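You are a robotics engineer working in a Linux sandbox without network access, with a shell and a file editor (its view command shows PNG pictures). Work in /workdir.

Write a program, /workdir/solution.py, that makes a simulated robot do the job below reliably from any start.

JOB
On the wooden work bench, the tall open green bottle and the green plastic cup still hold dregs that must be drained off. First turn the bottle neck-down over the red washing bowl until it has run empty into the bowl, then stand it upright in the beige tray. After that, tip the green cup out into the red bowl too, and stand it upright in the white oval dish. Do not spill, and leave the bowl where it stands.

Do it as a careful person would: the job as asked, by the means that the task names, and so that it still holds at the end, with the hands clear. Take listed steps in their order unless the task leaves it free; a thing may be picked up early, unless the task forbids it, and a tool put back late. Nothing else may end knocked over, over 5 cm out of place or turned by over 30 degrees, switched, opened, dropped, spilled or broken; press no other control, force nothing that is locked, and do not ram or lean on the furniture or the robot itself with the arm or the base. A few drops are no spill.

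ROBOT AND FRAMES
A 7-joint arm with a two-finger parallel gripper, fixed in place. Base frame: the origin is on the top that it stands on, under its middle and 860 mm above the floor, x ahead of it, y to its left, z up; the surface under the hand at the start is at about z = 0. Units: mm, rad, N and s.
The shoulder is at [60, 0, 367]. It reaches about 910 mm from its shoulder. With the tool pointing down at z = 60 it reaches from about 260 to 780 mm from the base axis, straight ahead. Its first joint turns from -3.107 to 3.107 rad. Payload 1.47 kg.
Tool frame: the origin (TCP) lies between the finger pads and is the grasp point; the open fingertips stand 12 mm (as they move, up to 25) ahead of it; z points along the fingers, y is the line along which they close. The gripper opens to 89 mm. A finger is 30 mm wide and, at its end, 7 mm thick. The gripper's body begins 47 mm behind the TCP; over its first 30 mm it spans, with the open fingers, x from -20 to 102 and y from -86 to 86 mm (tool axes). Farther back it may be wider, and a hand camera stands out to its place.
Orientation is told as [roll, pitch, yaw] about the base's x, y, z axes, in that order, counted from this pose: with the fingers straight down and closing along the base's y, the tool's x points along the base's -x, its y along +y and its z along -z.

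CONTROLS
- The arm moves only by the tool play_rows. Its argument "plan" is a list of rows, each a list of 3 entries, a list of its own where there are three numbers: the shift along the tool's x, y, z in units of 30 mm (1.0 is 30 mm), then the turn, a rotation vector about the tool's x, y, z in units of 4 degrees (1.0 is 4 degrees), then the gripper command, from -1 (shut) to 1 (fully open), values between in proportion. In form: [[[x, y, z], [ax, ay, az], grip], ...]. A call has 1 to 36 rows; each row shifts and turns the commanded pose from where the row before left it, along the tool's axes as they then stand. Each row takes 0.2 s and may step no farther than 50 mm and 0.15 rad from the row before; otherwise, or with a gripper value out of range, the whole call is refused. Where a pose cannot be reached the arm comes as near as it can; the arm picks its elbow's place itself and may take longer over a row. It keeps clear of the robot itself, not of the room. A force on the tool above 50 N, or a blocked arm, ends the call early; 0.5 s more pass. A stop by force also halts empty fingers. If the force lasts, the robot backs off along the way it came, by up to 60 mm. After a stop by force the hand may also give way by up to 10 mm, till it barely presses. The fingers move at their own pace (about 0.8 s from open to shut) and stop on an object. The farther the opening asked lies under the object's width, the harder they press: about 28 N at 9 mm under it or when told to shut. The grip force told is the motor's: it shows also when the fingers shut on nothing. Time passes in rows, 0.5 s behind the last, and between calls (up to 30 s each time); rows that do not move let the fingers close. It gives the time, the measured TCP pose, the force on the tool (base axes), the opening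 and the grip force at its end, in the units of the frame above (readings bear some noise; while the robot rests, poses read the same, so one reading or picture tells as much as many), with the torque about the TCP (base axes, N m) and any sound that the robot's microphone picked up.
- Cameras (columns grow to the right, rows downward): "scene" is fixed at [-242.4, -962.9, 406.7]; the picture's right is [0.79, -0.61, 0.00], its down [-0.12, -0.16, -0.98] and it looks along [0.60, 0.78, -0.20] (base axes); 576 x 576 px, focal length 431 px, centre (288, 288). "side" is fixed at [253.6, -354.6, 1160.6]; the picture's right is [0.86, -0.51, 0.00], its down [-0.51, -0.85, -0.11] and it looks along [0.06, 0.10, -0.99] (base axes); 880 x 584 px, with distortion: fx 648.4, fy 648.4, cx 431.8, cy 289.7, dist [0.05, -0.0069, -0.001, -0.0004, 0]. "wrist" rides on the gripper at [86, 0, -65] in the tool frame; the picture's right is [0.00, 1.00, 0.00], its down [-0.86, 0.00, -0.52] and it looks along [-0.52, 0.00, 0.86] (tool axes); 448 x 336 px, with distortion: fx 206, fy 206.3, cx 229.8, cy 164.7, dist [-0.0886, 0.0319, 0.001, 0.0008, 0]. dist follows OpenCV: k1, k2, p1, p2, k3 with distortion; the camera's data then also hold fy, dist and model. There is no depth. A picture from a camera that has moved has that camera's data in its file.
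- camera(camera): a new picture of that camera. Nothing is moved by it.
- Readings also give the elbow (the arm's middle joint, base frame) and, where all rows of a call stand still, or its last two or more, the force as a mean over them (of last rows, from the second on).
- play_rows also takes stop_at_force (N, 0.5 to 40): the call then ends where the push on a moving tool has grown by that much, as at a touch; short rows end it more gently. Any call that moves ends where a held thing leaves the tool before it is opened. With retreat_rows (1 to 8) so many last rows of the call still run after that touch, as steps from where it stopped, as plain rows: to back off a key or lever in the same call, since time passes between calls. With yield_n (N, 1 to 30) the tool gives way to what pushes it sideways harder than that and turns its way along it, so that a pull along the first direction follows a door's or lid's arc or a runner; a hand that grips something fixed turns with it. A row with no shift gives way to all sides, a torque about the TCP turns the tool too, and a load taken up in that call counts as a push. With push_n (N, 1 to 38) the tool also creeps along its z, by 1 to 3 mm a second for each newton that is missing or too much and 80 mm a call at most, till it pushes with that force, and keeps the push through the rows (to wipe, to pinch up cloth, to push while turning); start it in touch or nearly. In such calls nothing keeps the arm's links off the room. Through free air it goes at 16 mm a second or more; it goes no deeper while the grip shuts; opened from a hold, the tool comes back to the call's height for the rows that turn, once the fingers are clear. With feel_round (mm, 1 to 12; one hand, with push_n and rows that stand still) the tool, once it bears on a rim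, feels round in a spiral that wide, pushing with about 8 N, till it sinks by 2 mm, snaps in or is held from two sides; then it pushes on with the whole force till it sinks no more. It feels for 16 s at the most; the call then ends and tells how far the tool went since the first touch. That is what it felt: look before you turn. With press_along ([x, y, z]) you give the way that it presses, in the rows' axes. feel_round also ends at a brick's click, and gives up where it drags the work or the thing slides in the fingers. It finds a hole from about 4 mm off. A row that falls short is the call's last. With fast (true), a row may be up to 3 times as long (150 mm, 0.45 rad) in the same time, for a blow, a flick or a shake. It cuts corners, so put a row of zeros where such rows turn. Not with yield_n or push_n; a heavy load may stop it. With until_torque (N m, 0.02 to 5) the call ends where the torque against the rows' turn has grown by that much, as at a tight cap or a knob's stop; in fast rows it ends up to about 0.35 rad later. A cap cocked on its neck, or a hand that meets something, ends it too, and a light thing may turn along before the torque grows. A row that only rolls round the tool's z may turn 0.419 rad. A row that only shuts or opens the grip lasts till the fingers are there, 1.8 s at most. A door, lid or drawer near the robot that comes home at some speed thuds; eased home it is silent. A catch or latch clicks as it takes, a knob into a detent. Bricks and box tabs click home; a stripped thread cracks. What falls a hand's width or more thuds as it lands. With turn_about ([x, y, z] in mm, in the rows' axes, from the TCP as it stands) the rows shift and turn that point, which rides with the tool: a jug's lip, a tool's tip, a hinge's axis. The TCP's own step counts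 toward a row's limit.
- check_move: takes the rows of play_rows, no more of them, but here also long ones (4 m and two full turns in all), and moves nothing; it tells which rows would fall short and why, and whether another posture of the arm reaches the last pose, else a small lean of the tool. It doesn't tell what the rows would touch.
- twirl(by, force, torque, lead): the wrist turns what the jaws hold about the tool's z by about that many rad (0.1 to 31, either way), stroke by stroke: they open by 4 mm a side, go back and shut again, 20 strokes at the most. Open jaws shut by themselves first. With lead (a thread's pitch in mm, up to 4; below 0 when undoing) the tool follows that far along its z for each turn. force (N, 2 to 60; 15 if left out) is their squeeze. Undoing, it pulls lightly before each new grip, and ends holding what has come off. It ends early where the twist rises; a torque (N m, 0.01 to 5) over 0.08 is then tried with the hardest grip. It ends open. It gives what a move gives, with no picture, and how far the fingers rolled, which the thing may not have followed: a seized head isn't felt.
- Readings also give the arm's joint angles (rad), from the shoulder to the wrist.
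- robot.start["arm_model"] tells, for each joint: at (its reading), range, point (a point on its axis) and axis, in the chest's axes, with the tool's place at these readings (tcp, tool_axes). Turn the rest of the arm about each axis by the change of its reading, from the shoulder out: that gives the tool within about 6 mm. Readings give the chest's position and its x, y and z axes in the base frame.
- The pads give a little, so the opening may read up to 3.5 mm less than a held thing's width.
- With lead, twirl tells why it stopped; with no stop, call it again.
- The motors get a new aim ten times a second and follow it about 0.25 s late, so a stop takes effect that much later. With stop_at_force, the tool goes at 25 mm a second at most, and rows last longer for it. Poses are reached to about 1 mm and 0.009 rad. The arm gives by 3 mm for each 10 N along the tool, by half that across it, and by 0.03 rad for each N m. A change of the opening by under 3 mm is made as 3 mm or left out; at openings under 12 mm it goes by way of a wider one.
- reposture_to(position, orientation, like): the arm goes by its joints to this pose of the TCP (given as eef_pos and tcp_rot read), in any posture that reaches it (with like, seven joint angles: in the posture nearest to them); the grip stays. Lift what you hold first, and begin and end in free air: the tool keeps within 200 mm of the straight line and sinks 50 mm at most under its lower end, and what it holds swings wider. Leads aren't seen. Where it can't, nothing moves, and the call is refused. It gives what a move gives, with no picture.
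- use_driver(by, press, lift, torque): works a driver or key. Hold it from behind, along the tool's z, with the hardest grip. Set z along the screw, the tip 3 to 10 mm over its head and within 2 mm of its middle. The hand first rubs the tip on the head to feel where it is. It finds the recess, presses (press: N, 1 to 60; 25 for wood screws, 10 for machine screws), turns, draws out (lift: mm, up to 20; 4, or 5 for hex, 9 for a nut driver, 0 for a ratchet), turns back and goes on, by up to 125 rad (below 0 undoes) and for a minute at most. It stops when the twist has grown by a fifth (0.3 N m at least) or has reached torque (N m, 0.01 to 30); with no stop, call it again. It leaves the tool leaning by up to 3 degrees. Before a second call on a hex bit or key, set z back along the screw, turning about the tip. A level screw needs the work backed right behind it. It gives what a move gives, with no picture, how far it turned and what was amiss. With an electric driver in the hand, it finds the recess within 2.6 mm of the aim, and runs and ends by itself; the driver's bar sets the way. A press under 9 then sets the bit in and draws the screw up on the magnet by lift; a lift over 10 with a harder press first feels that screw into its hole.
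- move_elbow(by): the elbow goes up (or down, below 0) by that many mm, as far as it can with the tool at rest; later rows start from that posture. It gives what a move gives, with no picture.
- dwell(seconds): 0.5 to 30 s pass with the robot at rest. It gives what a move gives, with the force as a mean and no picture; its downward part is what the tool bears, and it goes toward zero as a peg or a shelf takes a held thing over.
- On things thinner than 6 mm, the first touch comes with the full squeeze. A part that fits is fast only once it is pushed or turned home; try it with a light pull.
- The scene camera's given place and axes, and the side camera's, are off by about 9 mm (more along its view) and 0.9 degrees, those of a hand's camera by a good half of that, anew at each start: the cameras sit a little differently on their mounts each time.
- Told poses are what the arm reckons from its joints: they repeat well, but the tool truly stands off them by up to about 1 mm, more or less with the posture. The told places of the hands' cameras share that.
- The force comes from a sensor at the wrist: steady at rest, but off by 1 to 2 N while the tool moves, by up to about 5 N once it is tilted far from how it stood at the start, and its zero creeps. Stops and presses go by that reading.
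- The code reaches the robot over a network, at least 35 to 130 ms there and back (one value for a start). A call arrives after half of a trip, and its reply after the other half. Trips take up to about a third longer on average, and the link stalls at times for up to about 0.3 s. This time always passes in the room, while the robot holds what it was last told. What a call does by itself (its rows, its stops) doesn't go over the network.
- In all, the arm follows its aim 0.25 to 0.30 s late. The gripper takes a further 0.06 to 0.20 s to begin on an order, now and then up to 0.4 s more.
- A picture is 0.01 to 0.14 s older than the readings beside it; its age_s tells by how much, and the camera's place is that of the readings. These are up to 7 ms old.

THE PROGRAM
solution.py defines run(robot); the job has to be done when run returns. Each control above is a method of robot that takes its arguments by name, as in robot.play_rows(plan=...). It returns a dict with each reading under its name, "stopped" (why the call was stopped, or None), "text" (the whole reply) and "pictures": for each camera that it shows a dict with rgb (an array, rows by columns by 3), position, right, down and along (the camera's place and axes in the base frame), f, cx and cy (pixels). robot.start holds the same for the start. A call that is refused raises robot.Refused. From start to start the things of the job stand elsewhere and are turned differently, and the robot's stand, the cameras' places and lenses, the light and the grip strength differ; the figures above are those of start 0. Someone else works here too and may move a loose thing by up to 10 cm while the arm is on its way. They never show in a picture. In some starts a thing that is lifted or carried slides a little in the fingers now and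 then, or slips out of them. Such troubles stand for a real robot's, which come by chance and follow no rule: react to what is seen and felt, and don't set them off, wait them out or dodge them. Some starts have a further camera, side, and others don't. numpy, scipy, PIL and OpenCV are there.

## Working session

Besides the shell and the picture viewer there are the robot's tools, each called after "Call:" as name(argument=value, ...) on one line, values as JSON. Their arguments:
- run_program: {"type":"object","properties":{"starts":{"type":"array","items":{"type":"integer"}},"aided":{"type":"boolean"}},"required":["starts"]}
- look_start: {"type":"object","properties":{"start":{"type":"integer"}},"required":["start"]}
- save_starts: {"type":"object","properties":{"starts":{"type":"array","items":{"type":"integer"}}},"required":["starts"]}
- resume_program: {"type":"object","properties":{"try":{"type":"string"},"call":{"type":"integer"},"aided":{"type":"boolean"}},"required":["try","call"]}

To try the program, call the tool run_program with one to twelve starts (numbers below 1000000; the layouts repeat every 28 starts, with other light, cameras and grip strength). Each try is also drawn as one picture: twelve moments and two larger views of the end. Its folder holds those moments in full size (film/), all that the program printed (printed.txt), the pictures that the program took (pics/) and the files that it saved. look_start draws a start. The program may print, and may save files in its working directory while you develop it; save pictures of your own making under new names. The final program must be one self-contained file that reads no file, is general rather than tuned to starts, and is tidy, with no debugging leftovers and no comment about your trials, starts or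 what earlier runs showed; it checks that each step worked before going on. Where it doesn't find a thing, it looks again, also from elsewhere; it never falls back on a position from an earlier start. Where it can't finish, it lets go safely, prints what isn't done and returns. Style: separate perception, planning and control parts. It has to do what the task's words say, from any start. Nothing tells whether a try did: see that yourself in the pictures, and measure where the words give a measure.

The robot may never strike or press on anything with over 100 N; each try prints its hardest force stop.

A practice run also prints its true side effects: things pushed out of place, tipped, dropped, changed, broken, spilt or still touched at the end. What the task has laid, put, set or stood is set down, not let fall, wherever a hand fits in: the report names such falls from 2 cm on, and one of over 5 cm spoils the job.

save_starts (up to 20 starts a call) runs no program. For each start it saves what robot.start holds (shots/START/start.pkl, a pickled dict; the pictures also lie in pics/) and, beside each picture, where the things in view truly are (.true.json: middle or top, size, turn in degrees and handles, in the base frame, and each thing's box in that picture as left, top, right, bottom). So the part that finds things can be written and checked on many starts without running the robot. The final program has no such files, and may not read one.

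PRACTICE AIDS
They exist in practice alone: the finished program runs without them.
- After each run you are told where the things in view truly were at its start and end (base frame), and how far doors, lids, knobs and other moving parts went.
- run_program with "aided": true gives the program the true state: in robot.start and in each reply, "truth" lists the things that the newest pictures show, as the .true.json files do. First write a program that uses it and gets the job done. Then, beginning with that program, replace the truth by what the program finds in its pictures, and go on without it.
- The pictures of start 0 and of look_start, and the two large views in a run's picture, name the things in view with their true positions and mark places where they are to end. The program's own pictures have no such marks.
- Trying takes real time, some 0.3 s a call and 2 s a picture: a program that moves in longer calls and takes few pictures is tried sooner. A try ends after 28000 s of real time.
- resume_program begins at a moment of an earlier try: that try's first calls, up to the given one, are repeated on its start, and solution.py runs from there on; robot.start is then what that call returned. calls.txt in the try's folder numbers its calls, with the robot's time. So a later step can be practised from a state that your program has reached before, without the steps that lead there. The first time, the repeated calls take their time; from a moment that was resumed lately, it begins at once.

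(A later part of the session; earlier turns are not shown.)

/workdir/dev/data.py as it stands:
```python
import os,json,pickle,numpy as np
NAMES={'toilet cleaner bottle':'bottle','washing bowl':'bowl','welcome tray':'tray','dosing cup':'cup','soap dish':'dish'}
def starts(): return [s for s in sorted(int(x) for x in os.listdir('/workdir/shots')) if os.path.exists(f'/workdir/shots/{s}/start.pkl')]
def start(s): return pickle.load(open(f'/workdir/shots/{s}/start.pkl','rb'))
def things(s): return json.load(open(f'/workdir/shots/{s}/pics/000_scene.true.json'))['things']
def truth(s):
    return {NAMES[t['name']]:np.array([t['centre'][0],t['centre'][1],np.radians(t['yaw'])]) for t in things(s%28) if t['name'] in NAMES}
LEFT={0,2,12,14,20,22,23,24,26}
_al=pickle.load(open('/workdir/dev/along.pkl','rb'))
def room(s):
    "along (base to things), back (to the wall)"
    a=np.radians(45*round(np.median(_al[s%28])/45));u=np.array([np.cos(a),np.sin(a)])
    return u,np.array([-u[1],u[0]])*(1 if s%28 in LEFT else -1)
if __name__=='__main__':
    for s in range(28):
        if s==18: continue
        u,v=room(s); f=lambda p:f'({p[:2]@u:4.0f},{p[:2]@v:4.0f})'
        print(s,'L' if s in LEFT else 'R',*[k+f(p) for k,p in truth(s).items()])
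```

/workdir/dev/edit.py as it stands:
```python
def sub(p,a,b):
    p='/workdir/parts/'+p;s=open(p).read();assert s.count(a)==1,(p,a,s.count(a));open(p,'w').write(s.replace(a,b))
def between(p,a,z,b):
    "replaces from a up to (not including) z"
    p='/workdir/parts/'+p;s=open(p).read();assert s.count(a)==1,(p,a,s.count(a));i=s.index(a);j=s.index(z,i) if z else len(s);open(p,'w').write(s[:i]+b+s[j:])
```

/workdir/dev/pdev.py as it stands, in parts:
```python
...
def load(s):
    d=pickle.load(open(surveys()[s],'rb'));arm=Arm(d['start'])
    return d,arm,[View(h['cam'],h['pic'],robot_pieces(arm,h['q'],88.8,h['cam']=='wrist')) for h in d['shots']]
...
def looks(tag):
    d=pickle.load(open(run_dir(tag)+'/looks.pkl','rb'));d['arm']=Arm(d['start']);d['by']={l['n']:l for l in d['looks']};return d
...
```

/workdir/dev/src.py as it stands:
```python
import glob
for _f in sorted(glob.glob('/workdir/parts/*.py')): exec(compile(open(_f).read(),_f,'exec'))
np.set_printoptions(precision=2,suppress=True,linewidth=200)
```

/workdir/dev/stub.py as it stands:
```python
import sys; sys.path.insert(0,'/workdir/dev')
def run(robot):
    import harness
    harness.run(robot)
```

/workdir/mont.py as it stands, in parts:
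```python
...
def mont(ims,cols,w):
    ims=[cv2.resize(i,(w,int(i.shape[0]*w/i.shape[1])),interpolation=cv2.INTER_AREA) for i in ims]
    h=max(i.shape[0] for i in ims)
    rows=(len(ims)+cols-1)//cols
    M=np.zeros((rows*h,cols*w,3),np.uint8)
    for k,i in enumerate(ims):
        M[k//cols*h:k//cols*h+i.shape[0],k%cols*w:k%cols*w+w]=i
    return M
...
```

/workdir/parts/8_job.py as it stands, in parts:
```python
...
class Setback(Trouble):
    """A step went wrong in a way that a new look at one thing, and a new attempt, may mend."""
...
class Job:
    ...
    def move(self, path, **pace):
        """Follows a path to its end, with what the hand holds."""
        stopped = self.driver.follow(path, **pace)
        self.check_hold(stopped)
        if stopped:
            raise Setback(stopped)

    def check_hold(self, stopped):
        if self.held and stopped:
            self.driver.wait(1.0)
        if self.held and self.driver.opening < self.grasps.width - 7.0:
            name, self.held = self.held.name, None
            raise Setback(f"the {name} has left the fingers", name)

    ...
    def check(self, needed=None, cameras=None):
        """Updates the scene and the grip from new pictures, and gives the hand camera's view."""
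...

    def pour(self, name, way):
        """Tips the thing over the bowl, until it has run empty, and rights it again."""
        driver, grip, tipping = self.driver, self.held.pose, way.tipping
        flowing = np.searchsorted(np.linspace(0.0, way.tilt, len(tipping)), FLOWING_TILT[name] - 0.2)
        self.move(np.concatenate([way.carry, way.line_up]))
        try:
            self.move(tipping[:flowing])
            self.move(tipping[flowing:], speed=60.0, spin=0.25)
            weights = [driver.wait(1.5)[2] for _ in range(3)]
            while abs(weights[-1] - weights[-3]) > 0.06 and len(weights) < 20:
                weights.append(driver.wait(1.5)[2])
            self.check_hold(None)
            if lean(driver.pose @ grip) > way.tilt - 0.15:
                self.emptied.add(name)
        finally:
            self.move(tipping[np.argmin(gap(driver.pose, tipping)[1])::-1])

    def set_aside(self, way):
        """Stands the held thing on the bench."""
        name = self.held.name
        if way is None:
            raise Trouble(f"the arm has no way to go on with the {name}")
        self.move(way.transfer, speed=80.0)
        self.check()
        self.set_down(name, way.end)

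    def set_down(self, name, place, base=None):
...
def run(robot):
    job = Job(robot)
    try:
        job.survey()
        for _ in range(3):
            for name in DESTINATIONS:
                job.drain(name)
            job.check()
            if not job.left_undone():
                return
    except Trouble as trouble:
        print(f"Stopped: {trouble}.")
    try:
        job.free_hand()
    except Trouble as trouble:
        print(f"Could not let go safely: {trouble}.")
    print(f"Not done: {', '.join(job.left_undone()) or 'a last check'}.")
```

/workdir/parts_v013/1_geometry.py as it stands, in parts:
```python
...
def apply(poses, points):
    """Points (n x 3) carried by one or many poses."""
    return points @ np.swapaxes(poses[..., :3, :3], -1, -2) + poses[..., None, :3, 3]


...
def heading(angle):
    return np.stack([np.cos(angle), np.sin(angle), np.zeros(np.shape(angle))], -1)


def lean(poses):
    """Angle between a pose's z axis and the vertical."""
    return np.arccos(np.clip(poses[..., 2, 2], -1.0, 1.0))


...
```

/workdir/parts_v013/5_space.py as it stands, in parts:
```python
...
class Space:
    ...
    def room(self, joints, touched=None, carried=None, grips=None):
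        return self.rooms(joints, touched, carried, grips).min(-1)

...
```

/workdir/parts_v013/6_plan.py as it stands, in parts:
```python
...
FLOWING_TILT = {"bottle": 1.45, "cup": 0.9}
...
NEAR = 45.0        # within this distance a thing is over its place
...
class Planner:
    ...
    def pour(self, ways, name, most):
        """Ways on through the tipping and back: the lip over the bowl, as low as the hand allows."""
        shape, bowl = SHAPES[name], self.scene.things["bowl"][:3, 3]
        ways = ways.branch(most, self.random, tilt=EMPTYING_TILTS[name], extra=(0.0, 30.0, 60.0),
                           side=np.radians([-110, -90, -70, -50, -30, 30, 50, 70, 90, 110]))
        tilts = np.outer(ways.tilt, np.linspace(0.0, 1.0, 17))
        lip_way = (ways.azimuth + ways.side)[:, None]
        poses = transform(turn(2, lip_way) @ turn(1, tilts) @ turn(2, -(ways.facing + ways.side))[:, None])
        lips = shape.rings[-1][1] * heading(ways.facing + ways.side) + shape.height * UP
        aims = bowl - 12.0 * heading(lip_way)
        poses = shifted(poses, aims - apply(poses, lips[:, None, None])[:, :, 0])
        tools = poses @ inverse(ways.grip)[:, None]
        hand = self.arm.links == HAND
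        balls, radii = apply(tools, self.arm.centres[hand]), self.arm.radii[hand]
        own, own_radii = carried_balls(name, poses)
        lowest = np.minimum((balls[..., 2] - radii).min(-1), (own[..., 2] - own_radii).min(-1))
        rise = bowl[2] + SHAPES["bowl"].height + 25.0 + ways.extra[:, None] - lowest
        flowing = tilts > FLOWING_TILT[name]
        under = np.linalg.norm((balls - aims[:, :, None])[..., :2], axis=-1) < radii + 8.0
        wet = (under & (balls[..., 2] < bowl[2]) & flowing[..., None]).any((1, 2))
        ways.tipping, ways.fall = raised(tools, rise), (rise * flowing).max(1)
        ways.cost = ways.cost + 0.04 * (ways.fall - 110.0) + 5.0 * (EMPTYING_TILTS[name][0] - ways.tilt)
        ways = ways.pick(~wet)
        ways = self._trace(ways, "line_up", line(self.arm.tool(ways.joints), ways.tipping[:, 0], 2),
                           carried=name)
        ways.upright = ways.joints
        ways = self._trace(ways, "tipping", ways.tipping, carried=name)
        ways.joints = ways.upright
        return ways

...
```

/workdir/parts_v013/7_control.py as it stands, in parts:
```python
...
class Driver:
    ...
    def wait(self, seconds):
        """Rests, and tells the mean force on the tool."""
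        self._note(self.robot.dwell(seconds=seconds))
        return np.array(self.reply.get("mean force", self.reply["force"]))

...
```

```bash
cd /workdir; export OMP_NUM_THREADS=1 OPENBLAS_NUM_THREADS=1; python3 - <<'E'
import sys,re;sys.path.insert(0,'dev')
from edit import *
J='8_job.py'
between(J,"    def pour(self, name, way):","    def set_aside(self, way):",'''    def pour(self, name, way):
        """Tips the thing over the bowl until it has run empty, and rights it again."""
        driver, tipping = self.driver, way.tipping
        flowing = np.searchsorted(np.linspace(0.0, way.tilt, len(tipping)), FLOWING_TILT[name] - 0.2)
        self.move(np.concatenate([way.carry, way.line_up]))
        try:
            self.move(tipping[:flowing])
            self.check()
            lips = apply(tipping[flowing:] @ self.held.pose, way.lip[None])[:, 0]
            if np.linalg.norm((lips - self.scene.things["bowl"][:3, 3])[:, :2], axis=1).max() > NEAR:
                raise Setback(f"the {name} is not well over the bowl")
            self.move(tipping[flowing:], speed=60.0, spin=0.25)
            self.wait_until_drained()
            if lean(driver.pose @ self.held.pose) > way.tilt - 0.25:
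                self.emptied.add(name)
        finally:
            self.move(tipping[np.argmin(gap(driver.pose, tipping)[1])::-1])

    def wait_until_drained(self):
        """Holds still until the load no longer gets lighter."""
        forces = [self.driver.wait(2.5)[2] for _ in range(3)]
        while forces[-1] - forces[-3] > 0.05 and len(forces) < 20:
            forces.append(self.driver.wait(2.5)[2])
        self.check_hold(None)

''')
sub(J,"""    except Trouble as trouble:
        print(f"Stopped: {trouble}.")""","""    except (Trouble, robot.Refused) as trouble:
        print(f"Stopped: {trouble}.")""")
sub(J,"""    except Trouble as trouble:
        print(f"Could not""","""    except (Trouble, robot.Refused) as trouble:
        print(f"Could not""")
P='6_plan.py'
sub(P,"        lips = shape.rings[-1][1] * heading(ways.facing + ways.side) + shape.height * UP\n","        ways.lip = shape.rings[-1][1] * heading(ways.facing + ways.side) + shape.height * UP\n")
sub(P,"apply(poses, lips[:, None, None])","apply(poses, ways.lip[:, None, None])")
E
cp dev/stub.py solution.py
```

```text
(no output)
```

Call:
run_program(starts=[28,29,30,31,32,33,35,36,37,38,39,40], aided=true)

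```text
start 28: the program ran to its end; ended at 242 s after 151 calls; force stops 0; side effects: none; picture: runs/015_start28/film.png
truly, at the start (base frame, mm): toilet cleaner bottle middle [620.0, -551.0, 132.0], turned -99.0 degrees; washing bowl middle [549.0, -345.0, 40.0], turned -45.0 degrees; welcome tray middle [347.0, -134.0, 18.0], turned -30.0 degrees; dosing cup middle [367.0, -494.0, 35.0], turned -146.0 degrees; soap dish middle [92.0, -199.0, 26.0], turned 0.0 degrees; guest shampoo bottle middle [670.0, -15.0, 509.0], turned -38.0 degrees; ultraviolet steriliser start button middle [498.0, -39.0, 46.0], slid to -0.0 (shut 0.0, open 3.0); guest shampoo bottle middle [700.0, -43.0, 509.0], turned -40.0 degrees; guest shampoo cap middle [670.0, -15.0, 544.0], turned -38.0 degrees; guest shampoo bottle middle [728.0, -70.0, 509.0], turned -46.0 degrees; guest shampoo cap middle [700.0, -43.0, 544.0], turned -40.0 degrees; guest shampoo cap middle [728.0, -70.0, 544.0], turned -46.0 degrees; guest shampoo bottle middle [700.0, 13.0, 509.0], turned -38.0 degrees; guest shower gel bottle middle [779.0, -125.0, 509.0], turned -42.0 degrees; guest shampoo bottle middle [729.0, -12.0, 509.0], turned -49.0 degrees; guest shampoo bottle middle [757.0, -42.0, 509.0], turned -39.0 degrees
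truly, at the end (base frame, mm): toilet cleaner bottle middle [343.0, -137.0, 136.0], turned -95.0 degrees; washing bowl middle [549.0, -345.0, 40.0], turned -45.0 degrees; welcome tray middle [347.0, -134.0, 18.0], turned -30.0 degrees; dosing cup middle [91.0, -200.0, 69.0], turned -64.0 degrees; soap dish middle [92.0, -199.0, 26.0], turned 0.0 degrees; tap aerator middle [212.0, -28.0, 6.0], turned -45.0 degrees; reading glasses middle [141.0, 71.0, 7.0], turned -37.0 degrees; descaler tablet middle [251.0, 53.0, 6.0], turned -45.0 degrees; descaler tablet middle [293.0, 32.0, 6.0], turned 5.0 degrees; bench batteries drawer middle [70.0, -65.0, -140.0], slid to 0.0 (shut 0.0, open 370.0)
truly, parts that move: ultraviolet steriliser start button slides from 0 (shut) to 3 (open) mm: -0 at the start, -0 to -0 on the way, -0 at the end; electric toothbrush on button slides from 0 (shut) to 3 (open) mm: -0 at the start, -0 to -0 on the way, -0 at the end; battery tester test button slides from 0 (shut) to 3 (open) mm: -0 at the start, -0 to -0 on the way, -0 at the end; label printer switch turns from 0 (shut) to 14 (open) degrees: -0 at the start, -0 to -0 on the way, -0 at the end; battery charger charge button slides from 0 (shut) to 3 (open) mm: -0 at the start, -0 to -0 on the way, -0 at the end; ultraviolet steriliser lid turns from 0 (shut) to 105 (open) degrees: -0 at the start, -0 to -0 on the way, -0 at the end; ultrasonic cleaner start button slides from 0 (shut) to 3 (open) mm: -0 at the start, -0 to -0 on the way, -0 at the end; bench batteries drawer slides from 0 (shut) to 370 (open) mm: 0 at the start, 0 to 0 on the way, 0 at the end

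start 29: the program ran to its end; ended at 195 s after 115 calls; force stops 0; side effects: none; picture: runs/015_start29/film.png
truly, at the start (base frame, mm): toilet cleaner bottle middle [212.0, 252.0, 132.0], turned 136.0 degrees; washing bowl middle [375.0, 108.0, 40.0], turned 33.0 degrees; welcome tray middle [556.0, 283.0, 18.0], turned 123.0 degrees; dosing cup middle [452.0, 483.0, 35.0], turned 177.0 degrees; soap dish middle [585.0, 575.0, 26.0], turned -179.0 degrees
truly, at the end (base frame, mm): toilet cleaner bottle middle [555.0, 283.0, 136.0], turned 132.0 degrees; washing bowl middle [375.0, 108.0, 40.0], turned 33.0 degrees; welcome tray middle [556.0, 283.0, 18.0], turned 123.0 degrees; dosing cup middle [586.0, 575.0, 69.0], turned -164.0 degrees; soap dish middle [585.0, 575.0, 26.0], turned -179.0 degrees; tap aerator middle [714.0, 460.0, 6.0], turned -135.0 degrees; reading glasses middle [813.0, 531.0, 7.0], turned -127.0 degrees; descaler tablet middle [795.0, 421.0, 6.0], turned -135.0 degrees; descaler tablet middle [774.0, 378.0, 6.0], turned -85.0 degrees; bench batteries drawer middle [678.0, 602.0, -140.0], slid to 0.0 (shut 0.0, open 370.0)
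truly, parts that move: electric toothbrush on button slides from 0 (shut) to 3 (open) mm: -0 at the start, -0 to -0 on the way, -0 at the end; battery tester test button slides from 0 (shut) to 3 (open) mm: -0 at the start, -0 to -0 on the way, -0 at the end; battery charger charge button slides from 0 (shut) to 3 (open) mm: -0 at the start, -0 to -0 on the way, -0 at the end; ultraviolet steriliser start button slides from 0 (shut) to 3 (open) mm: -0 at the start, -0 to -0 on the way, -0 at the end; ultraviolet steriliser lid turns from 0 (shut) to 105 (open) degrees: -0 at the start, -0 to -0 on the way, -0 at the end; ultrasonic cleaner start button slides from 0 (shut) to 3 (open) mm: -0 at the start, -0 to -0 on the way, -0 at the end; bench batteries drawer slides from 0 (shut) to 370 (open) mm: 0 at the start, 0 to 0 on the way, 0 at the end

start 30: the program ran to its end; ended at 192 s after 120 calls; force stops 0; side effects: none; picture: runs/015_start30/film.png
truly, at the start (base frame, mm): toilet cleaner bottle middle [488.0, 452.0, 132.0], turned -123.0 degrees; washing bowl middle [368.0, 594.0, 40.0], turned 45.0 degrees; welcome tray middle [151.0, 402.0, 18.0], turned 44.0 degrees; dosing cup middle [298.0, 312.0, 35.0], turned 13.0 degrees; soap dish middle [236.0, 130.0, 26.0], turned -102.0 degrees
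truly, at the end (base frame, mm): toilet cleaner bottle middle [152.0, 402.0, 136.0], turned -43.0 degrees; washing bowl middle [368.0, 594.0, 40.0], turned 45.0 degrees; welcome tray middle [151.0, 402.0, 18.0], turned 44.0 degrees; dosing cup middle [236.0, 130.0, 69.0], turned 38.0 degrees; soap dish middle [236.0, 130.0, 26.0], turned -102.0 degrees; tap aerator middle [28.0, 283.0, 6.0], turned 45.0 degrees; reading glasses middle [-71.0, 212.0, 7.0], turned 53.0 degrees; bench batteries drawer middle [65.0, 140.0, -140.0], slid to 0.0 (shut 0.0, open 370.0); descaler tablet middle [-53.0, 322.0, 6.0], turned 45.0 degrees; descaler tablet middle [-32.0, 364.0, 6.0], turned 95.0 degrees
truly, parts that move: electric toothbrush on button slides from 0 (shut) to 3 (open) mm: -0 at the start, -0 to -0 on the way, -0 at the end; battery tester test button slides from 0 (shut) to 3 (open) mm: -0 at the start, -0 to -0 on the way, -0 at the end; battery charger charge button slides from 0 (shut) to 3 (open) mm: -0 at the start, -0 to -0 on the way, -0 at the end; ultraviolet steriliser start button slides from 0 (shut) to 3 (open) mm: -0 at the start, -0 to -0 on the way, -0 at the end; ultraviolet steriliser lid turns from 0 (shut) to 105 (open) degrees: -0 at the start, -0 to -0 on the way, -0 at the end; ultrasonic cleaner start button slides from 0 (shut) to 3 (open) mm: -0 at the start, -0 to -0 on the way, -0 at the end; bench batteries drawer slides from 0 (shut) to 370 (open) mm: 0 at the start, 0 to 0 on the way, 0 at the end; label printer switch turns from 0 (shut) to 14 (open) degrees: -0 at the start, -0 to -0 on the way, -0 at the end

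start 31: the program ran to its end; ended at 175 s after 112 calls; force stops 0; side effects: none; picture: runs/015_start31/film.png
truly, at the start (base frame, mm): toilet cleaner bottle middle [232.0, 265.0, 132.0], turned 15.0 degrees; washing bowl middle [410.0, 184.0, 40.0], turned -135.0 degrees; welcome tray middle [666.0, 381.0, 18.0], turned -55.0 degrees; dosing cup middle [332.0, 350.0, 35.0], turned -140.0 degrees; soap dish middle [496.0, 553.0, 26.0], turned 164.0 degrees; white toothbrush head middle [310.0, 2.0, 185.0], turned -135.0 degrees; electric toothbrush on button middle [301.0, 10.0, 115.0], slid to -0.0 (shut 0.0, open 3.0)
truly, at the end (base frame, mm): toilet cleaner bottle middle [661.0, 381.0, 136.0], turned 145.0 degrees; washing bowl middle [410.0, 184.0, 40.0], turned -135.0 degrees; welcome tray middle [666.0, 381.0, 18.0], turned -55.0 degrees; dosing cup middle [497.0, 552.0, 69.0], turned -74.0 degrees; soap dish middle [496.0, 553.0, 26.0], turned 164.0 degrees; tap aerator middle [749.0, 495.0, 6.0], turned -135.0 degrees
truly, parts that move: electric toothbrush on button slides from 0 (shut) to 3 (open) mm: -0 at the start, -0 to -0 on the way, -0 at the end; battery tester test button slides from 0 (shut) to 3 (open) mm: -0 at the start, -0 to -0 on the way, -0 at the end; ultraviolet steriliser start button slides from 0 (shut) to 3 (open) mm: -0 at the start, -0 to -0 on the way, -0 at the end; battery charger charge button slides from 0 (shut) to 3 (open) mm: -0 at the start, -0 to -0 on the way, -0 at the end; ultraviolet steriliser lid turns from 0 (shut) to 105 (open) degrees: -0 at the start, -0 to -0 on the way, -0 at the end; tape drawer slides from 0 (shut) to 110 (open) mm: 0 at the start, 0 to 0 on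 the way, 0 at the end; ultrasonic cleaner start button slides from 0 (shut) to 3 (open) mm: -0 at the start, -0 to -0 on the way, -0 at the end; ultrasonic cleaner lid turns from 0 (shut) to 105 (open) degrees: -0 at the start, -0 to -0 on the way, -0 at the end

start 32: the program ran to its end; ended at 185 s after 121 calls; force stops 0; side effects: none; picture: runs/015_start32/film.png
truly, at the start (base frame, mm): toilet cleaner bottle middle [255.0, -180.0, 132.0], turned -75.0 degrees; washing bowl middle [176.0, -422.0, 40.0], turned -133.0 degrees; welcome tray middle [342.0, -629.0, 18.0], turned 60.0 degrees; dosing cup middle [402.0, -321.0, 35.0], turned 177.0 degrees; soap dish middle [648.0, -605.0, 26.0], turned -34.0 degrees
truly, at the end (base frame, mm): toilet cleaner bottle middle [345.0, -628.0, 136.0], turned 48.0 degrees; washing bowl middle [176.0, -422.0, 40.0], turned -133.0 degrees; welcome tray middle [342.0, -629.0, 18.0], turned 60.0 degrees; dosing cup middle [648.0, -606.0, 69.0], turned -150.0 degrees; soap dish middle [648.0, -605.0, 26.0], turned -34.0 degrees; tap aerator middle [495.0, -750.0, 6.0], turned 135.0 degrees; reading glasses middle [566.0, -849.0, 7.0], turned 143.0 degrees; bench batteries drawer middle [637.0, -713.0, -140.0], slid to 0.0 (shut 0.0, open 370.0); descaler tablet middle [456.0, -831.0, 6.0], turned 135.0 degrees; descaler tablet middle [414.0, -810.0, 6.0], turned -175.0 degrees
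truly, parts that move: electric toothbrush on button slides from 0 (shut) to 3 (open) mm: -0 at the start, -0 to -0 on the way, -0 at the end; battery tester test button slides from 0 (shut) to 3 (open) mm: -0 at the start, -0 to -0 on the way, -0 at the end; battery charger charge button slides from 0 (shut) to 3 (open) mm: -0 at the start, -0 to -0 on the way, -0 at the end; ultraviolet steriliser start button slides from 0 (shut) to 3 (open) mm: -0 at the start, -0 to -0 on the way, -0 at the end; ultraviolet steriliser lid turns from 0 (shut) to 105 (open) degrees: -0 at the start, -0 to -0 on the way, -0 at the end; ultrasonic cleaner start button slides from 0 (shut) to 3 (open) mm: -0 at the start, -0 to -0 on the way, -0 at the end; bench batteries drawer slides from 0 (shut) to 370 (open) mm: 0 at the start, 0 to 0 on the way, 0 at the end; bench candles drawer slides from 0 (shut) to 370 (open) mm: 0 at the start, 0 to 0 on the way, 0 at the end

start 33: the program ran to its end; ended at 188 s after 118 calls; force stops 0; side effects: none; picture: runs/015_start33/film.png
truly, at the start (base frame, mm): toilet cleaner bottle middle [163.0, 281.0, 132.0], turned -33.0 degrees; washing bowl middle [364.0, 175.0, 40.0], turned -132.0 degrees; welcome tray middle [643.0, 308.0, 18.0], turned 42.0 degrees; dosing cup middle [327.0, 432.0, 35.0], turned 155.0 degrees; soap dish middle [546.0, 648.0, 26.0], turned -61.0 degrees; white toothbrush head middle [310.0, 2.0, 185.0], turned -135.0 degrees; electric toothbrush on button middle [301.0, 10.0, 115.0], slid to -0.0 (shut 0.0, open 3.0); electric toothbrush middle [311.0, 0.0, 86.0], turned -135.0 degrees; battery tester test button middle [520.0, 3.0, 19.0], slid to -0.0 (shut 0.0, open 3.0);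 guest shampoo bottle middle [707.0, -21.0, 509.0], turned -136.0 degrees; guest shower gel bottle middle [653.0, -72.0, 509.0], turned -132.0 degrees
truly, at the end (base frame, mm): toilet cleaner bottle middle [643.0, 307.0, 136.0], turned -50.0 degrees; washing bowl middle [364.0, 175.0, 40.0], turned -132.0 degrees; welcome tray middle [643.0, 308.0, 18.0], turned 42.0 degrees; dosing cup middle [545.0, 649.0, 69.0], turned -129.0 degrees; soap dish middle [546.0, 648.0, 26.0], turned -61.0 degrees; tap aerator middle [749.0, 495.0, 6.0], turned -135.0 degrees; reading glasses middle [848.0, 566.0, 7.0], turned -127.0 degrees; bench batteries drawer middle [713.0, 638.0, -140.0], slid to 0.0 (shut 0.0, open 370.0)
truly, parts that move: electric toothbrush on button slides from 0 (shut) to 3 (open) mm: -0 at the start, -0 to -0 on the way, -0 at the end; battery tester test button slides from 0 (shut) to 3 (open) mm: -0 at the start, -0 to -0 on the way, -0 at the end; battery charger charge button slides from 0 (shut) to 3 (open) mm: -0 at the start, -0 to -0 on the way, -0 at the end; ultraviolet steriliser start button slides from 0 (shut) to 3 (open) mm: -0 at the start, -0 to -0 on the way, -0 at the end; ultraviolet steriliser lid turns from 0 (shut) to 105 (open) degrees: -0 at the start, -0 to -0 on the way, -0 at the end; ultrasonic cleaner start button slides from 0 (shut) to 3 (open) mm: -0 at the start, -0 to -0 on the way, -0 at the end; tape drawer slides from 0 (shut) to 110 (open) mm: 0 at the start, 0 to 0 on the way, 0 at the end; bench batteries drawer slides from 0 (shut) to 370 (open) mm: 0 at the start, 0 to 0 on the way, 0 at the end

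start 35: the program ran to its end; ended at 197 s after 122 calls; force stops 0; side effects: none; picture: runs/015_start35/film.png
truly, at the start (base frame, mm): toilet cleaner bottle middle [197.0, 284.0, 132.0], turned -134.0 degrees; washing bowl middle [436.0, 173.0, 40.0], turned -135.0 degrees; welcome tray middle [666.0, 335.0, 18.0], turned 39.0 degrees; dosing cup middle [401.0, 428.0, 35.0], turned 172.0 degrees; soap dish middle [631.0, 602.0, 26.0], turned -115.0 degrees
truly, at the end (base frame, mm): toilet cleaner bottle middle [671.0, 329.0, 136.0], turned -52.0 degrees; washing bowl middle [436.0, 173.0, 40.0], turned -135.0 degrees; welcome tray middle [666.0, 335.0, 18.0], turned 39.0 degrees; dosing cup middle [631.0, 602.0, 69.0], turned -117.0 degrees; soap dish middle [631.0, 602.0, 26.0], turned -115.0 degrees; tap aerator middle [749.0, 495.0, 6.0], turned -135.0 degrees; reading glasses middle [848.0, 566.0, 7.0], turned -127.0 degrees; descaler tablet middle [831.0, 456.0, 6.0], turned -135.0 degrees; descaler tablet middle [810.0, 414.0, 6.0], turned -85.0 degrees; bench batteries drawer middle [713.0, 638.0, -140.0], slid to 0.0 (shut 0.0, open 370.0); ultrasonic cleaner start button middle [962.0, 424.0, 109.0], slid to -0.0 (shut 0.0, open 3.0); ultraviolet steriliser start button middle [738.0, 209.0, 46.0], slid to -0.0 (shut 0.0, open 3.0)
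truly, parts that move: electric toothbrush on button slides from 0 (shut) to 3 (open) mm: -0 at the start, -0 to -0 on the way, -0 at the end; battery tester test button slides from 0 (shut) to 3 (open) mm: -0 at the start, -0 to -0 on the way, -0 at the end; battery charger charge button slides from 0 (shut) to 3 (open) mm: -0 at the start, -0 to -0 on the way, -0 at the end; ultraviolet steriliser start button slides from 0 (shut) to 3 (open) mm: -0 at the start, -0 to -0 on the way, -0 at the end; ultraviolet steriliser lid turns from 0 (shut) to 105 (open) degrees: -0 at the start, -0 to -0 on the way, -0 at the end; tape drawer slides from 0 (shut) to 110 (open) mm: 0 at the start, 0 to 0 on the way, 0 at the end; ultrasonic cleaner start button slides from 0 (shut) to 3 (open) mm: -0 at the start, -0 to -0 on the way, -0 at the end; bench batteries drawer slides from 0 (shut) to 370 (open) mm: 0 at the start, 0 to 0 on the way, 0 at the end

start 36: the program ran to its end; ended at 178 s after 111 calls; force stops 0; side effects: none; picture: runs/015_start36/film.png
truly, at the start (base frame, mm): toilet cleaner bottle middle [274.0, 389.0, 132.0], turned 133.0 degrees; washing bowl middle [410.0, 184.0, 40.0], turned -135.0 degrees; welcome tray middle [638.0, 411.0, 18.0], turned 131.0 degrees; dosing cup middle [399.0, 494.0, 35.0], turned -160.0 degrees; soap dish middle [519.0, 591.0, 26.0], turned 139.0 degrees
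truly, at the end (base frame, mm): toilet cleaner bottle middle [641.0, 412.0, 136.0], turned 172.0 degrees; washing bowl middle [410.0, 184.0, 40.0], turned -135.0 degrees; welcome tray middle [638.0, 411.0, 18.0], turned 131.0 degrees; dosing cup middle [519.0, 591.0, 69.0], turned -157.0 degrees; soap dish middle [519.0, 591.0, 26.0], turned 139.0 degrees; tap aerator middle [749.0, 495.0, 6.0], turned -135.0 degrees
truly, parts that move: electric toothbrush on button slides from 0 (shut) to 3 (open) mm: -0 at the start, -0 to -0 on the way, -0 at the end; battery tester test button slides from 0 (shut) to 3 (open) mm: -0 at the start, -0 to -0 on the way, -0 at the end; battery charger charge button slides from 0 (shut) to 3 (open) mm: -0 at the start, -0 to -0 on the way, -0 at the end; ultraviolet steriliser start button slides from 0 (shut) to 3 (open) mm: -0 at the start, -0 to -0 on the way, -0 at the end; ultraviolet steriliser lid turns from 0 (shut) to 105 (open) degrees: -0 at the start, -0 to -0 on the way, -0 at the end; ultrasonic cleaner start button slides from 0 (shut) to 3 (open) mm: -0 at the start, -0 to -0 on the way, -0 at the end; bench batteries drawer slides from 0 (shut) to 370 (open) mm: 0 at the start, 0 to 0 on the way, 0 at the end; bench candles drawer slides from 0 (shut) to 370 (open) mm: 0 at the start, 0 to 0 on the way, 0 at the end

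start 37: the program ran to its end; ended at 181 s after 113 calls; force stops 0; side effects: none; picture: runs/015_start37/film.png
truly, at the start (base frame, mm): toilet cleaner bottle middle [204.0, 216.0, 132.0], turned 45.0 degrees; washing bowl middle [410.0, 184.0, 40.0], turned -135.0 degrees; welcome tray middle [622.0, 373.0, 18.0], turned 56.0 degrees; dosing cup middle [373.0, 393.0, 35.0], turned 143.0 degrees; soap dish middle [472.0, 554.0, 26.0], turned 162.0 degrees
truly, at the end (base frame, mm): toilet cleaner bottle middle [625.0, 374.0, 136.0], turned 140.0 degrees; washing bowl middle [410.0, 184.0, 40.0], turned -135.0 degrees; welcome tray middle [622.0, 373.0, 18.0], turned 56.0 degrees; dosing cup middle [472.0, 555.0, 69.0], turned -172.0 degrees; soap dish middle [472.0, 555.0, 26.0], turned 161.0 degrees; tap aerator middle [750.0, 495.0, 6.0], turned -135.0 degrees
truly, parts that move: electric toothbrush on button slides from 0 (shut) to 3 (open) mm: -0 at the start, -0 to -0 on the way, -0 at the end; battery tester test button slides from 0 (shut) to 3 (open) mm: -0 at the start, -0 to -0 on the way, -0 at the end; battery charger charge button slides from 0 (shut) to 3 (open) mm: -0 at the start, -0 to -0 on the way, -0 at the end; ultraviolet steriliser start button slides from 0 (shut) to 3 (open) mm: -0 at the start, -0 to -0 on the way, -0 at the end; ultraviolet steriliser lid turns from 0 (shut) to 105 (open) degrees: -0 at the start, -0 to -0 on the way, -0 at the end; ultrasonic cleaner start button slides from 0 (shut) to 3 (open) mm: -0 at the start, -0 to -0 on the way, -0 at the end; bench batteries drawer slides from 0 (shut) to 370 (open) mm: 0 at the start, 0 to 0 on the way, 0 at the end

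start 38: the program ran to its end; ended at 180 s after 117 calls; force stops 0; side effects: none; picture: runs/015_start38/film.png
truly, at the start (base frame, mm): toilet cleaner bottle middle [218.0, 249.0, 132.0], turned 37.0 degrees; washing bowl middle [453.0, 207.0, 40.0], turned 43.0 degrees; welcome tray middle [624.0, 429.0, 18.0], turned -42.0 degrees; dosing cup middle [279.0, 352.0, 35.0], turned 147.0 degrees; soap dish middle [460.0, 516.0, 26.0], turned -135.0 degrees; white toothbrush head middle [310.0, 2.0, 185.0], turned -135.0 degrees; guest shower gel bottle middle [623.0, -101.0, 509.0], turned -139.0 degrees; guest shower gel bottle middle [595.0, -130.0, 509.0], turned -138.0 degrees; electric toothbrush on button middle [301.0, 10.0, 115.0], slid to -0.0 (shut 0.0, open 3.0); guest shower gel bottle middle [653.0, -72.0, 509.0], turned -132.0 degrees; guest shower gel cap middle [623.0, -101.0, 544.0], turned -139.0 degrees; guest shower gel cap middle [595.0, -130.0, 544.0], turned -138.0 degrees; guest conditioner bottle middle [543.0, -184.0, 509.0], turned -129.0 degrees; guest conditioner cap middle [543.0, -184.0, 544.0], turned -129.0 degrees; guest conditioner bottle middle [515.0, -213.0, 509.0], turned -133.0 degrees; guest conditioner cap middle [515.0, -213.0, 544.0], turned -133.0 degrees
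truly, at the end (base frame, mm): toilet cleaner bottle middle [625.0, 429.0, 136.0], turned 154.0 degrees; washing bowl middle [453.0, 207.0, 40.0], turned 43.0 degrees; welcome tray middle [624.0, 429.0, 18.0], turned -42.0 degrees; dosing cup middle [462.0, 519.0, 69.0], turned -132.0 degrees; soap dish middle [459.0, 517.0, 26.0], turned -135.0 degrees; tap aerator middle [749.0, 495.0, 6.0], turned -135.0 degrees
truly, parts that move: electric toothbrush on button slides from 0 (shut) to 3 (open) mm: -0 at the start, -0 to -0 on the way, -0 at the end; battery tester test button slides from 0 (shut) to 3 (open) mm: -0 at the start, -0 to -0 on the way, -0 at the end; battery charger charge button slides from 0 (shut) to 3 (open) mm: -0 at the start, -0 to -0 on the way, -0 at the end; ultraviolet steriliser start button slides from 0 (shut) to 3 (open) mm: -0 at the start, -0 to -0 on the way, -0 at the end; ultrasonic cleaner start button slides from 0 (shut) to 3 (open) mm: -0 at the start, -0 to -0 on the way, -0 at the end; ultraviolet steriliser lid turns from 0 (shut) to 105 (open) degrees: -0 at the start, -0 to -0 on the way, -0 at the end; bench batteries drawer slides from 0 (shut) to 370 (open) mm: 0 at the start, 0 to 0 on the way, 0 at the end

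start 39: the program ran to its end; ended at 30 s after 22 calls; force stops 0; side effects: none; picture: runs/015_start39/film.png
truly, at the start (base frame, mm): toilet cleaner bottle middle [110.0, -175.0, 132.0], turned 73.0 degrees; washing bowl middle [147.0, -438.0, 40.0], turned 133.0 degrees; welcome tray middle [327.0, -619.0, 18.0], turned -146.0 degrees; dosing cup middle [413.0, -393.0, 35.0], turned 125.0 degrees; soap dish middle [518.0, -517.0, 26.0], turned 109.0 degrees; guest shampoo cap middle [-42.0, -212.0, 74.0], turned 145.0 degrees; guest shampoo bottle middle [-42.0, -212.0, 39.0], turned 145.0 degrees; guest shower gel cap middle [-106.0, -191.0, 74.0], turned 120.0 degrees; electric toothbrush on button middle [10.0, -301.0, 115.0], slid to -0.0 (shut 0.0, open 3.0); white toothbrush head middle [2.0, -310.0, 185.0], turned 135.0 degrees; guest shower gel bottle middle [-106.0, -191.0, 39.0], turned 120.0 degrees; electric toothbrush middle [0.0, -311.0, 86.0], turned 135.0 degrees
truly, at the end (base frame, mm): toilet cleaner bottle middle [110.0, -175.0, 132.0], turned 73.0 degrees; washing bowl middle [147.0, -438.0, 40.0], turned 133.0 degrees; welcome tray middle [327.0, -619.0, 18.0], turned -146.0 degrees; dosing cup middle [413.0, -393.0, 35.0], turned 125.0 degrees; soap dish middle [518.0, -517.0, 26.0], turned 109.0 degrees
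truly, parts that move: electric toothbrush on button slides from 0 (shut) to 3 (open) mm: -0 at the start, -0 to -0 on the way, -0 at the end
Stopped: the bowl is not to be found.
Not done: empty the bottle, empty the cup, stand the bottle in the tray, stand the cup in the dish.

start 40: the program ran to its end; ended at 245 s after 152 calls; force stops 0; side effects: none; picture: runs/015_start40/film.png
truly, at the start (base frame, mm): toilet cleaner bottle middle [577.0, -611.0, 132.0], turned 29.0 degrees; washing bowl middle [641.0, -378.0, 40.0], turned -141.0 degrees; welcome tray middle [414.0, -203.0, 18.0], turned -132.0 degrees; dosing cup middle [357.0, -435.0, 35.0], turned -150.0 degrees; soap dish middle [197.0, -306.0, 26.0], turned -138.0 degrees
truly, at the end (base frame, mm): toilet cleaner bottle middle [413.0, -202.0, 136.0], turned 43.0 degrees; washing bowl middle [641.0, -378.0, 40.0], turned -141.0 degrees; welcome tray middle [414.0, -203.0, 18.0], turned -132.0 degrees; dosing cup middle [197.0, -307.0, 69.0], turned -100.0 degrees; soap dish middle [197.0, -306.0, 26.0], turned -138.0 degrees; tap aerator middle [283.0, -28.0, 6.0], turned -45.0 degrees
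truly, parts that move: electric toothbrush on button slides from 0 (shut) to 3 (open) mm: -0 at the start, -0 to -0 on the way, -0 at the end; battery tester test button slides from 0 (shut) to 3 (open) mm: -0 at the start, -0 to -0 on the way, -0 at the end; battery charger charge button slides from 0 (shut) to 3 (open) mm: -0 at the start, -0 to -0 on the way, -0 at the end; ultraviolet steriliser start button slides from 0 (shut) to 3 (open) mm: -0 at the start, -0 to -0 on the way, -0 at the end; ultraviolet steriliser lid turns from 0 (shut) to 105 (open) degrees: -0 at the start, -0 to -0 on the way, -0 at the end; ultrasonic cleaner start button slides from 0 (shut) to 3 (open) mm: -0 at the start, -0 to -0 on the way, -0 at the end; bench batteries drawer slides from 0 (shut) to 370 (open) mm: 0 at the start, 0 to 0 on the way, 0 at the end
```

```bash
cd /workdir; python3 dev/lg.py 015 | sed -E 's/ [0-9]+:travel 1 the arm took another posture \|//g; s/ sk[0-9]+//g; s/ sp0 le110//g' | cut -c1-600
```

```text
015_start28 14:plan b True c7.9 pi40 ro0 sp8 le130 | 30:turn b c8.3 sp8 le55 | 44:plan b c6.6 pi10 ro0 si-70 ti163 fa178 | 83:slid 5.7 | 94:plan c c8.4 pi46 ro0 si30 ti112 fa165 | 129:slid 5.2 | 141:touch True -3.5 | cpu 44.1
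015_start29 12:plan b c8.3 pi19 ro180 si-50 ti163 fa166 | 21:bow=None | 32:slid 12.3 | 37:slid 9.8 | 61:plan c c12.9 pi26 ro0 si70 ti123 fa198 sp0 le280 | cpu 24.5
015_start30 13:plan b c6.6 pi19 ro0 si-70 ti163 fa180 | 64:plan c c8.4 pi26 ro0 si30 ti123 fa165 | cpu 25.3
015_start31 12:plan b c11.8 pi19 ro0 si50 ti149 fa160 | 46:slid 5.2 | 60:bot=6.3 | 61:plan c c8.5 pi36 ro0 si30 ti112 fa163 | cpu 22.6
015_start32 7:travel 2 the arm took another posture | 15:plan b c6.9 pi19 ro0 si70 ti163 fa180 | 48:w -91.0,-83.0,-82.0,-82.0 | 55:slid 6.2 | 66:plan c c9.3 pi26 ro0 si30 ti112 fa163 | 82:slid 13.7 | cpu 21.8
015_start33 12:plan b c8.1 pi19 ro180 si-50 ti163 fa166 | 20:bow=None tra=None | 22:bow=None tra=None | 62:plan c c8.3 pi36 ro0 si30 ti123 fa169 | cpu 22.7
015_start35 13:plan b c8.0 pi19 ro180 si-50 ti163 fa166 | 51:slid 9.7 | 61:bot=7.7 | 62:plan c c8.6 pi36 ro0 si50 ti112 fa163 | cpu 27.5
015_start36 12:plan b c5.9 pi10 ro0 si50 ti163 fa166 | 61:plan c c8.1 pi36 ro0 si50 ti123 fa172 | cpu 20.5
015_start37 13:plan b c8.3 pi10 ro0 si70 ti163 fa178 | 62:plan c c8.7 pi36 ro0 si30 ti112 fa163 | cpu 20.8
015_start38 13:plan b c8.1 pi19 ro0 si90 ti163 fa206 | 62:plan c c8.4 pi26 ro0 si70 ti123 fa168 | cpu 20.2
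015_start39 missing bowl,tray | 21:said Stopped: the bowl is not to be found. | 22:said Not done: empty the bottle, empty the cup, stand the bottle in the tray, stand the cup in  | cpu 4.4
015_start40 14:plan b True c7.5 pi20 ro0 sp8 le55 | 32:turn b c7.7 sp8 le55 | 46:plan b c7.3 pi19 ro0 si-90 ti163 fa206 | 79:w 241.0,245.0,249.0,252.0,253.0 | 97:plan c c8.9 pi46 ro0 si50 ti123 fa185 | cpu 40.8
```

```bash
cd /workdir; export OMP_NUM_THREADS=1 OPENBLAS_NUM_THREADS=1; cat runs/015_start39/log.txt; python3 - <<'E'
import sys;sys.path.insert(0,'dev')
from pdev import *
d=looks('015_start39');print(d['along'],d['back'],data.room(39))
ims=[np.asarray(p['rgb'],np.uint8)[...,::-1] for p in d['start']['pictures'].values()]+[np.asarray(l['pic']['rgb'],np.uint8)[...,::-1] for l in d['looks']]
print([(l['n'],l['wood']) for l in d['looks']][-1])
cv2.imwrite('v/a.png',mont(ims,4,330))
E
```

```text
[2 5s] travel 1 None
[6 10s] travel 1 None
[9 12s] travel 1 None
[12 17s] travel 1 None
[13 17s] survey bowl,tray
       bot(0.93,399)-0,2,-0,y-1,t0/0 cup(0.79,271)-2,1,-3,t0/0 dis(0.87,387)-0,2,-0,y0
[15 23s] travel 1 None
[18 27s] travel 1 None
[20 29s] travel 1 None
[21 29s] said Stopped: the bowl is not to be found.
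[22 30s] said Not done: empty the bottle, empty the cup, stand the bottle in the tray, stand the cup in the dish.
[22 30s] end cpu 4.4
[ 0.71 -0.71  0.  ] [-0.71 -0.71  0.  ] (array([ 0.71, -0.71]), array([-0.71, -0.71]))
(21, {'wrist': array([ 0.19, -0.33,  4.9 ]), 'scene': array([ 0.21, -0.39,  4.83], dtype=float32), 'side': array([ 0.19, -0.34,  4.95], dtype=float32)})
```

View /workdir/v/a.png

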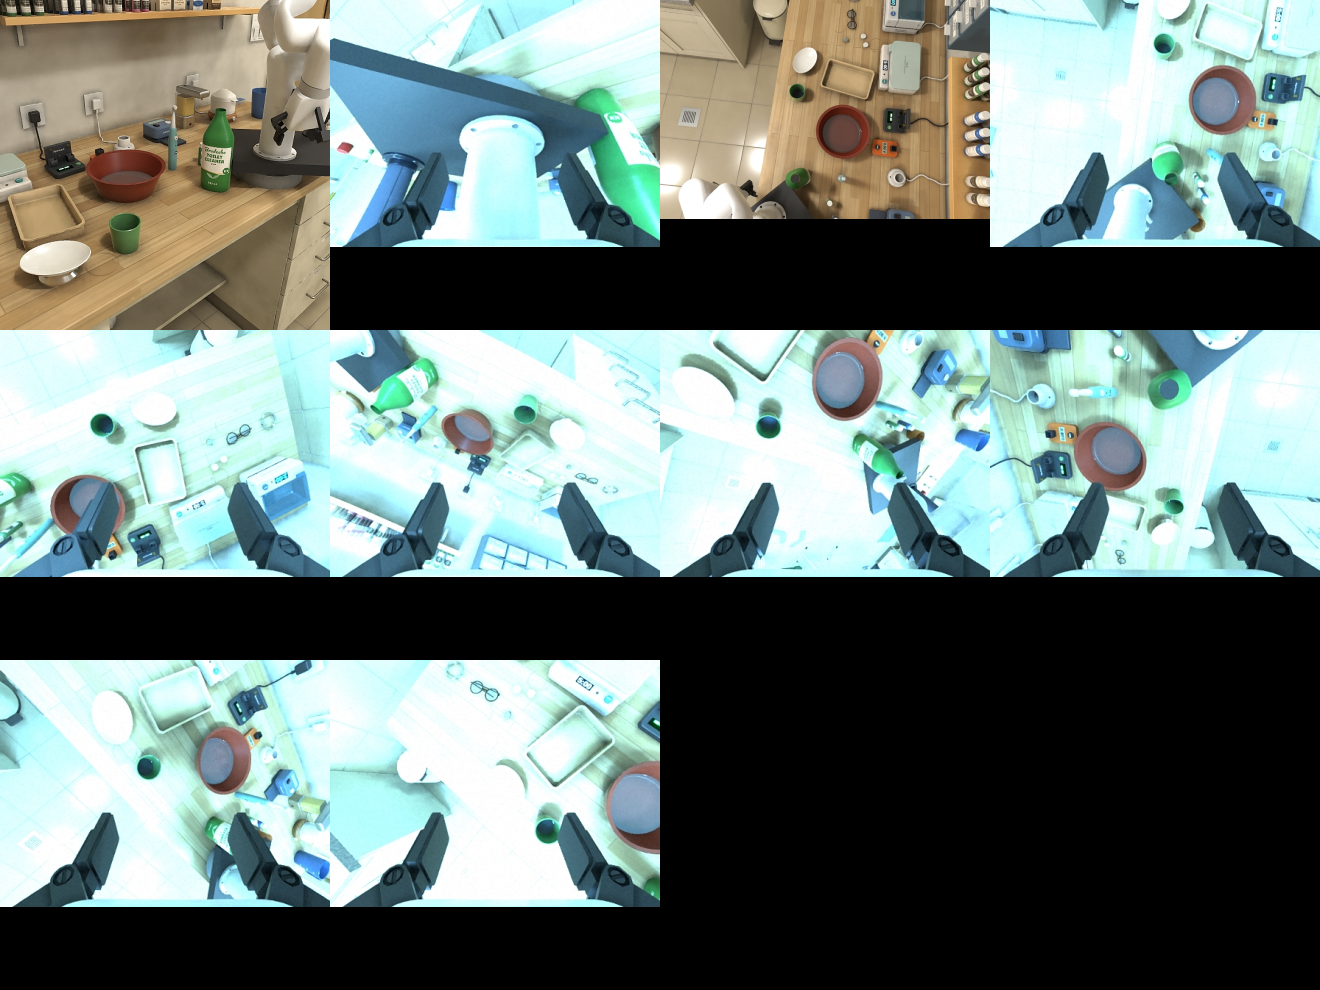

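```bash
cd /workdir; export OMP_NUM_THREADS=1 OPENBLAS_NUM_THREADS=1; cat dev/data.py; python3 - <<'E'
import sys;sys.path.insert(0,'dev')
from pdev import *
import os
o=[]
for f in sorted(glob.glob('runs/01[1-5]*/looks.pkl')):
    d=pickle.load(open(f,'rb'));w=d['looks'][-1]['wood']
    sat=np.mean([(np.asarray(l['pic']['rgb']).max(-1)>250).mean() for l in d['looks'] if l['cam']=='wrist'][:4])
    o.append(f"{f.split('start')[1].split('/')[0]}:{w['wrist'][0]:.2f},{w['wrist'][1]:.2f},{w['wrist'][2]:.1f},s{sat:.2f}")
print(' '.join(o))
ims=[];S=sorted(int(x) for x in os.listdir('shots'))
for s in S:
    st=pickle.load(open(f'shots/{s}/start.pkl','rb'));im=np.asarray(st['pictures']['wrist']['rgb'],np.uint8)[...,::-1].copy();cv2.putText(im,str(s),(5,60),0,2,(0,0,255),4);ims.append(im)
cv2.imwrite('v/a.png',mont(ims,10,140))
E
```

```text
import os,json,pickle,numpy as np
NAMES={'toilet cleaner bottle':'bottle','washing bowl':'bowl','welcome tray':'tray','dosing cup':'cup','soap dish':'dish'}
def starts(): return [s for s in sorted(int(x) for x in os.listdir('/workdir/shots')) if os.path.exists(f'/workdir/shots/{s}/start.pkl')]
def start(s): return pickle.load(open(f'/workdir/shots/{s}/start.pkl','rb'))
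def things(s): return json.load(open(f'/workdir/shots/{s}/pics/000_scene.true.json'))['things']
def truth(s):
    return {NAMES[t['name']]:np.array([t['centre'][0],t['centre'][1],np.radians(t['yaw'])]) for t in things(s%28) if t['name'] in NAMES}
LEFT={0,2,12,14,20,22,23,24,26}
_al=pickle.load(open('/workdir/dev/along.pkl','rb'))
def room(s):
    "along (base to things), back (to the wall)"
    a=np.radians(45*round(np.median(_al[s%28])/45));u=np.array([np.cos(a),np.sin(a)])
    return u,np.array([-u[1],u[0]])*(1 if s%28 in LEFT else -1)
if __name__=='__main__':
    for s in range(28):
        if s==18: continue
        u,v=room(s); f=lambda p:f'({p[:2]@u:4.0f},{p[:2]@v:4.0f})'
        print(s,'L' if s in LEFT else 'R',*[k+f(p) for k,p in truth(s).items()])
0:0.20,-0.35,5.0,s0.03 1:0.19,-0.35,4.8,s0.00 2:0.16,-0.33,4.7,s0.01 3:0.21,-0.38,4.8,s0.01 4:0.17,-0.26,4.8,s0.00 5:0.22,-0.35,4.7,s0.00 7:0.18,-0.34,4.9,s0.01 8:0.19,-0.33,4.8,s0.01 10:0.14,-0.33,4.7,s0.00 11:0.19,-0.34,4.9,s0.01 12:0.15,-0.31,4.9,s0.01 13:0.18,-0.30,4.8,s0.01 14:0.16,-0.32,4.7,s0.00 15:0.19,-0.35,4.8,s0.01 16:0.20,-0.36,4.8,s0.00 9:0.17,-0.31,4.9,s0.00 19:0.16,-0.31,4.9,s0.00 20:0.25,-0.41,5.0,s0.01 21:0.16,-0.29,4.8,s0.00 22:0.18,-0.30,4.8,s0.01 23:0.21,-0.34,4.7,s0.02 24:0.15,-0.26,5.0,s0.00 26:0.12,-0.27,4.9,s0.01 27:0.18,-0.35,4.9,s0.01 57:0.22,-0.38,4.8,s0.01 69:0.20,-0.37,4.8,s0.01 28:0.21,-0.39,4.4,s0.00 29:0.15,-0.33,4.7,s0.00 30:0.19,-0.36,4.7,s0.04 31:0.18,-0.37,4.8,s0.00 32:0.12,-0.29,4.7,s0.00 33:0.18,-0.35,4.8,s0.00 35:0.16,-0.26,5.0,s0.01 36:0.19,-0.36,4.8,s0.01 37:0.20,-0.32,4.8,s0.00 38:0.13,-0.29,5.0,s0.02 39:0.19,-0.33,4.9,s0.66 40:0.13,-0.24,5.0,s0.01
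```

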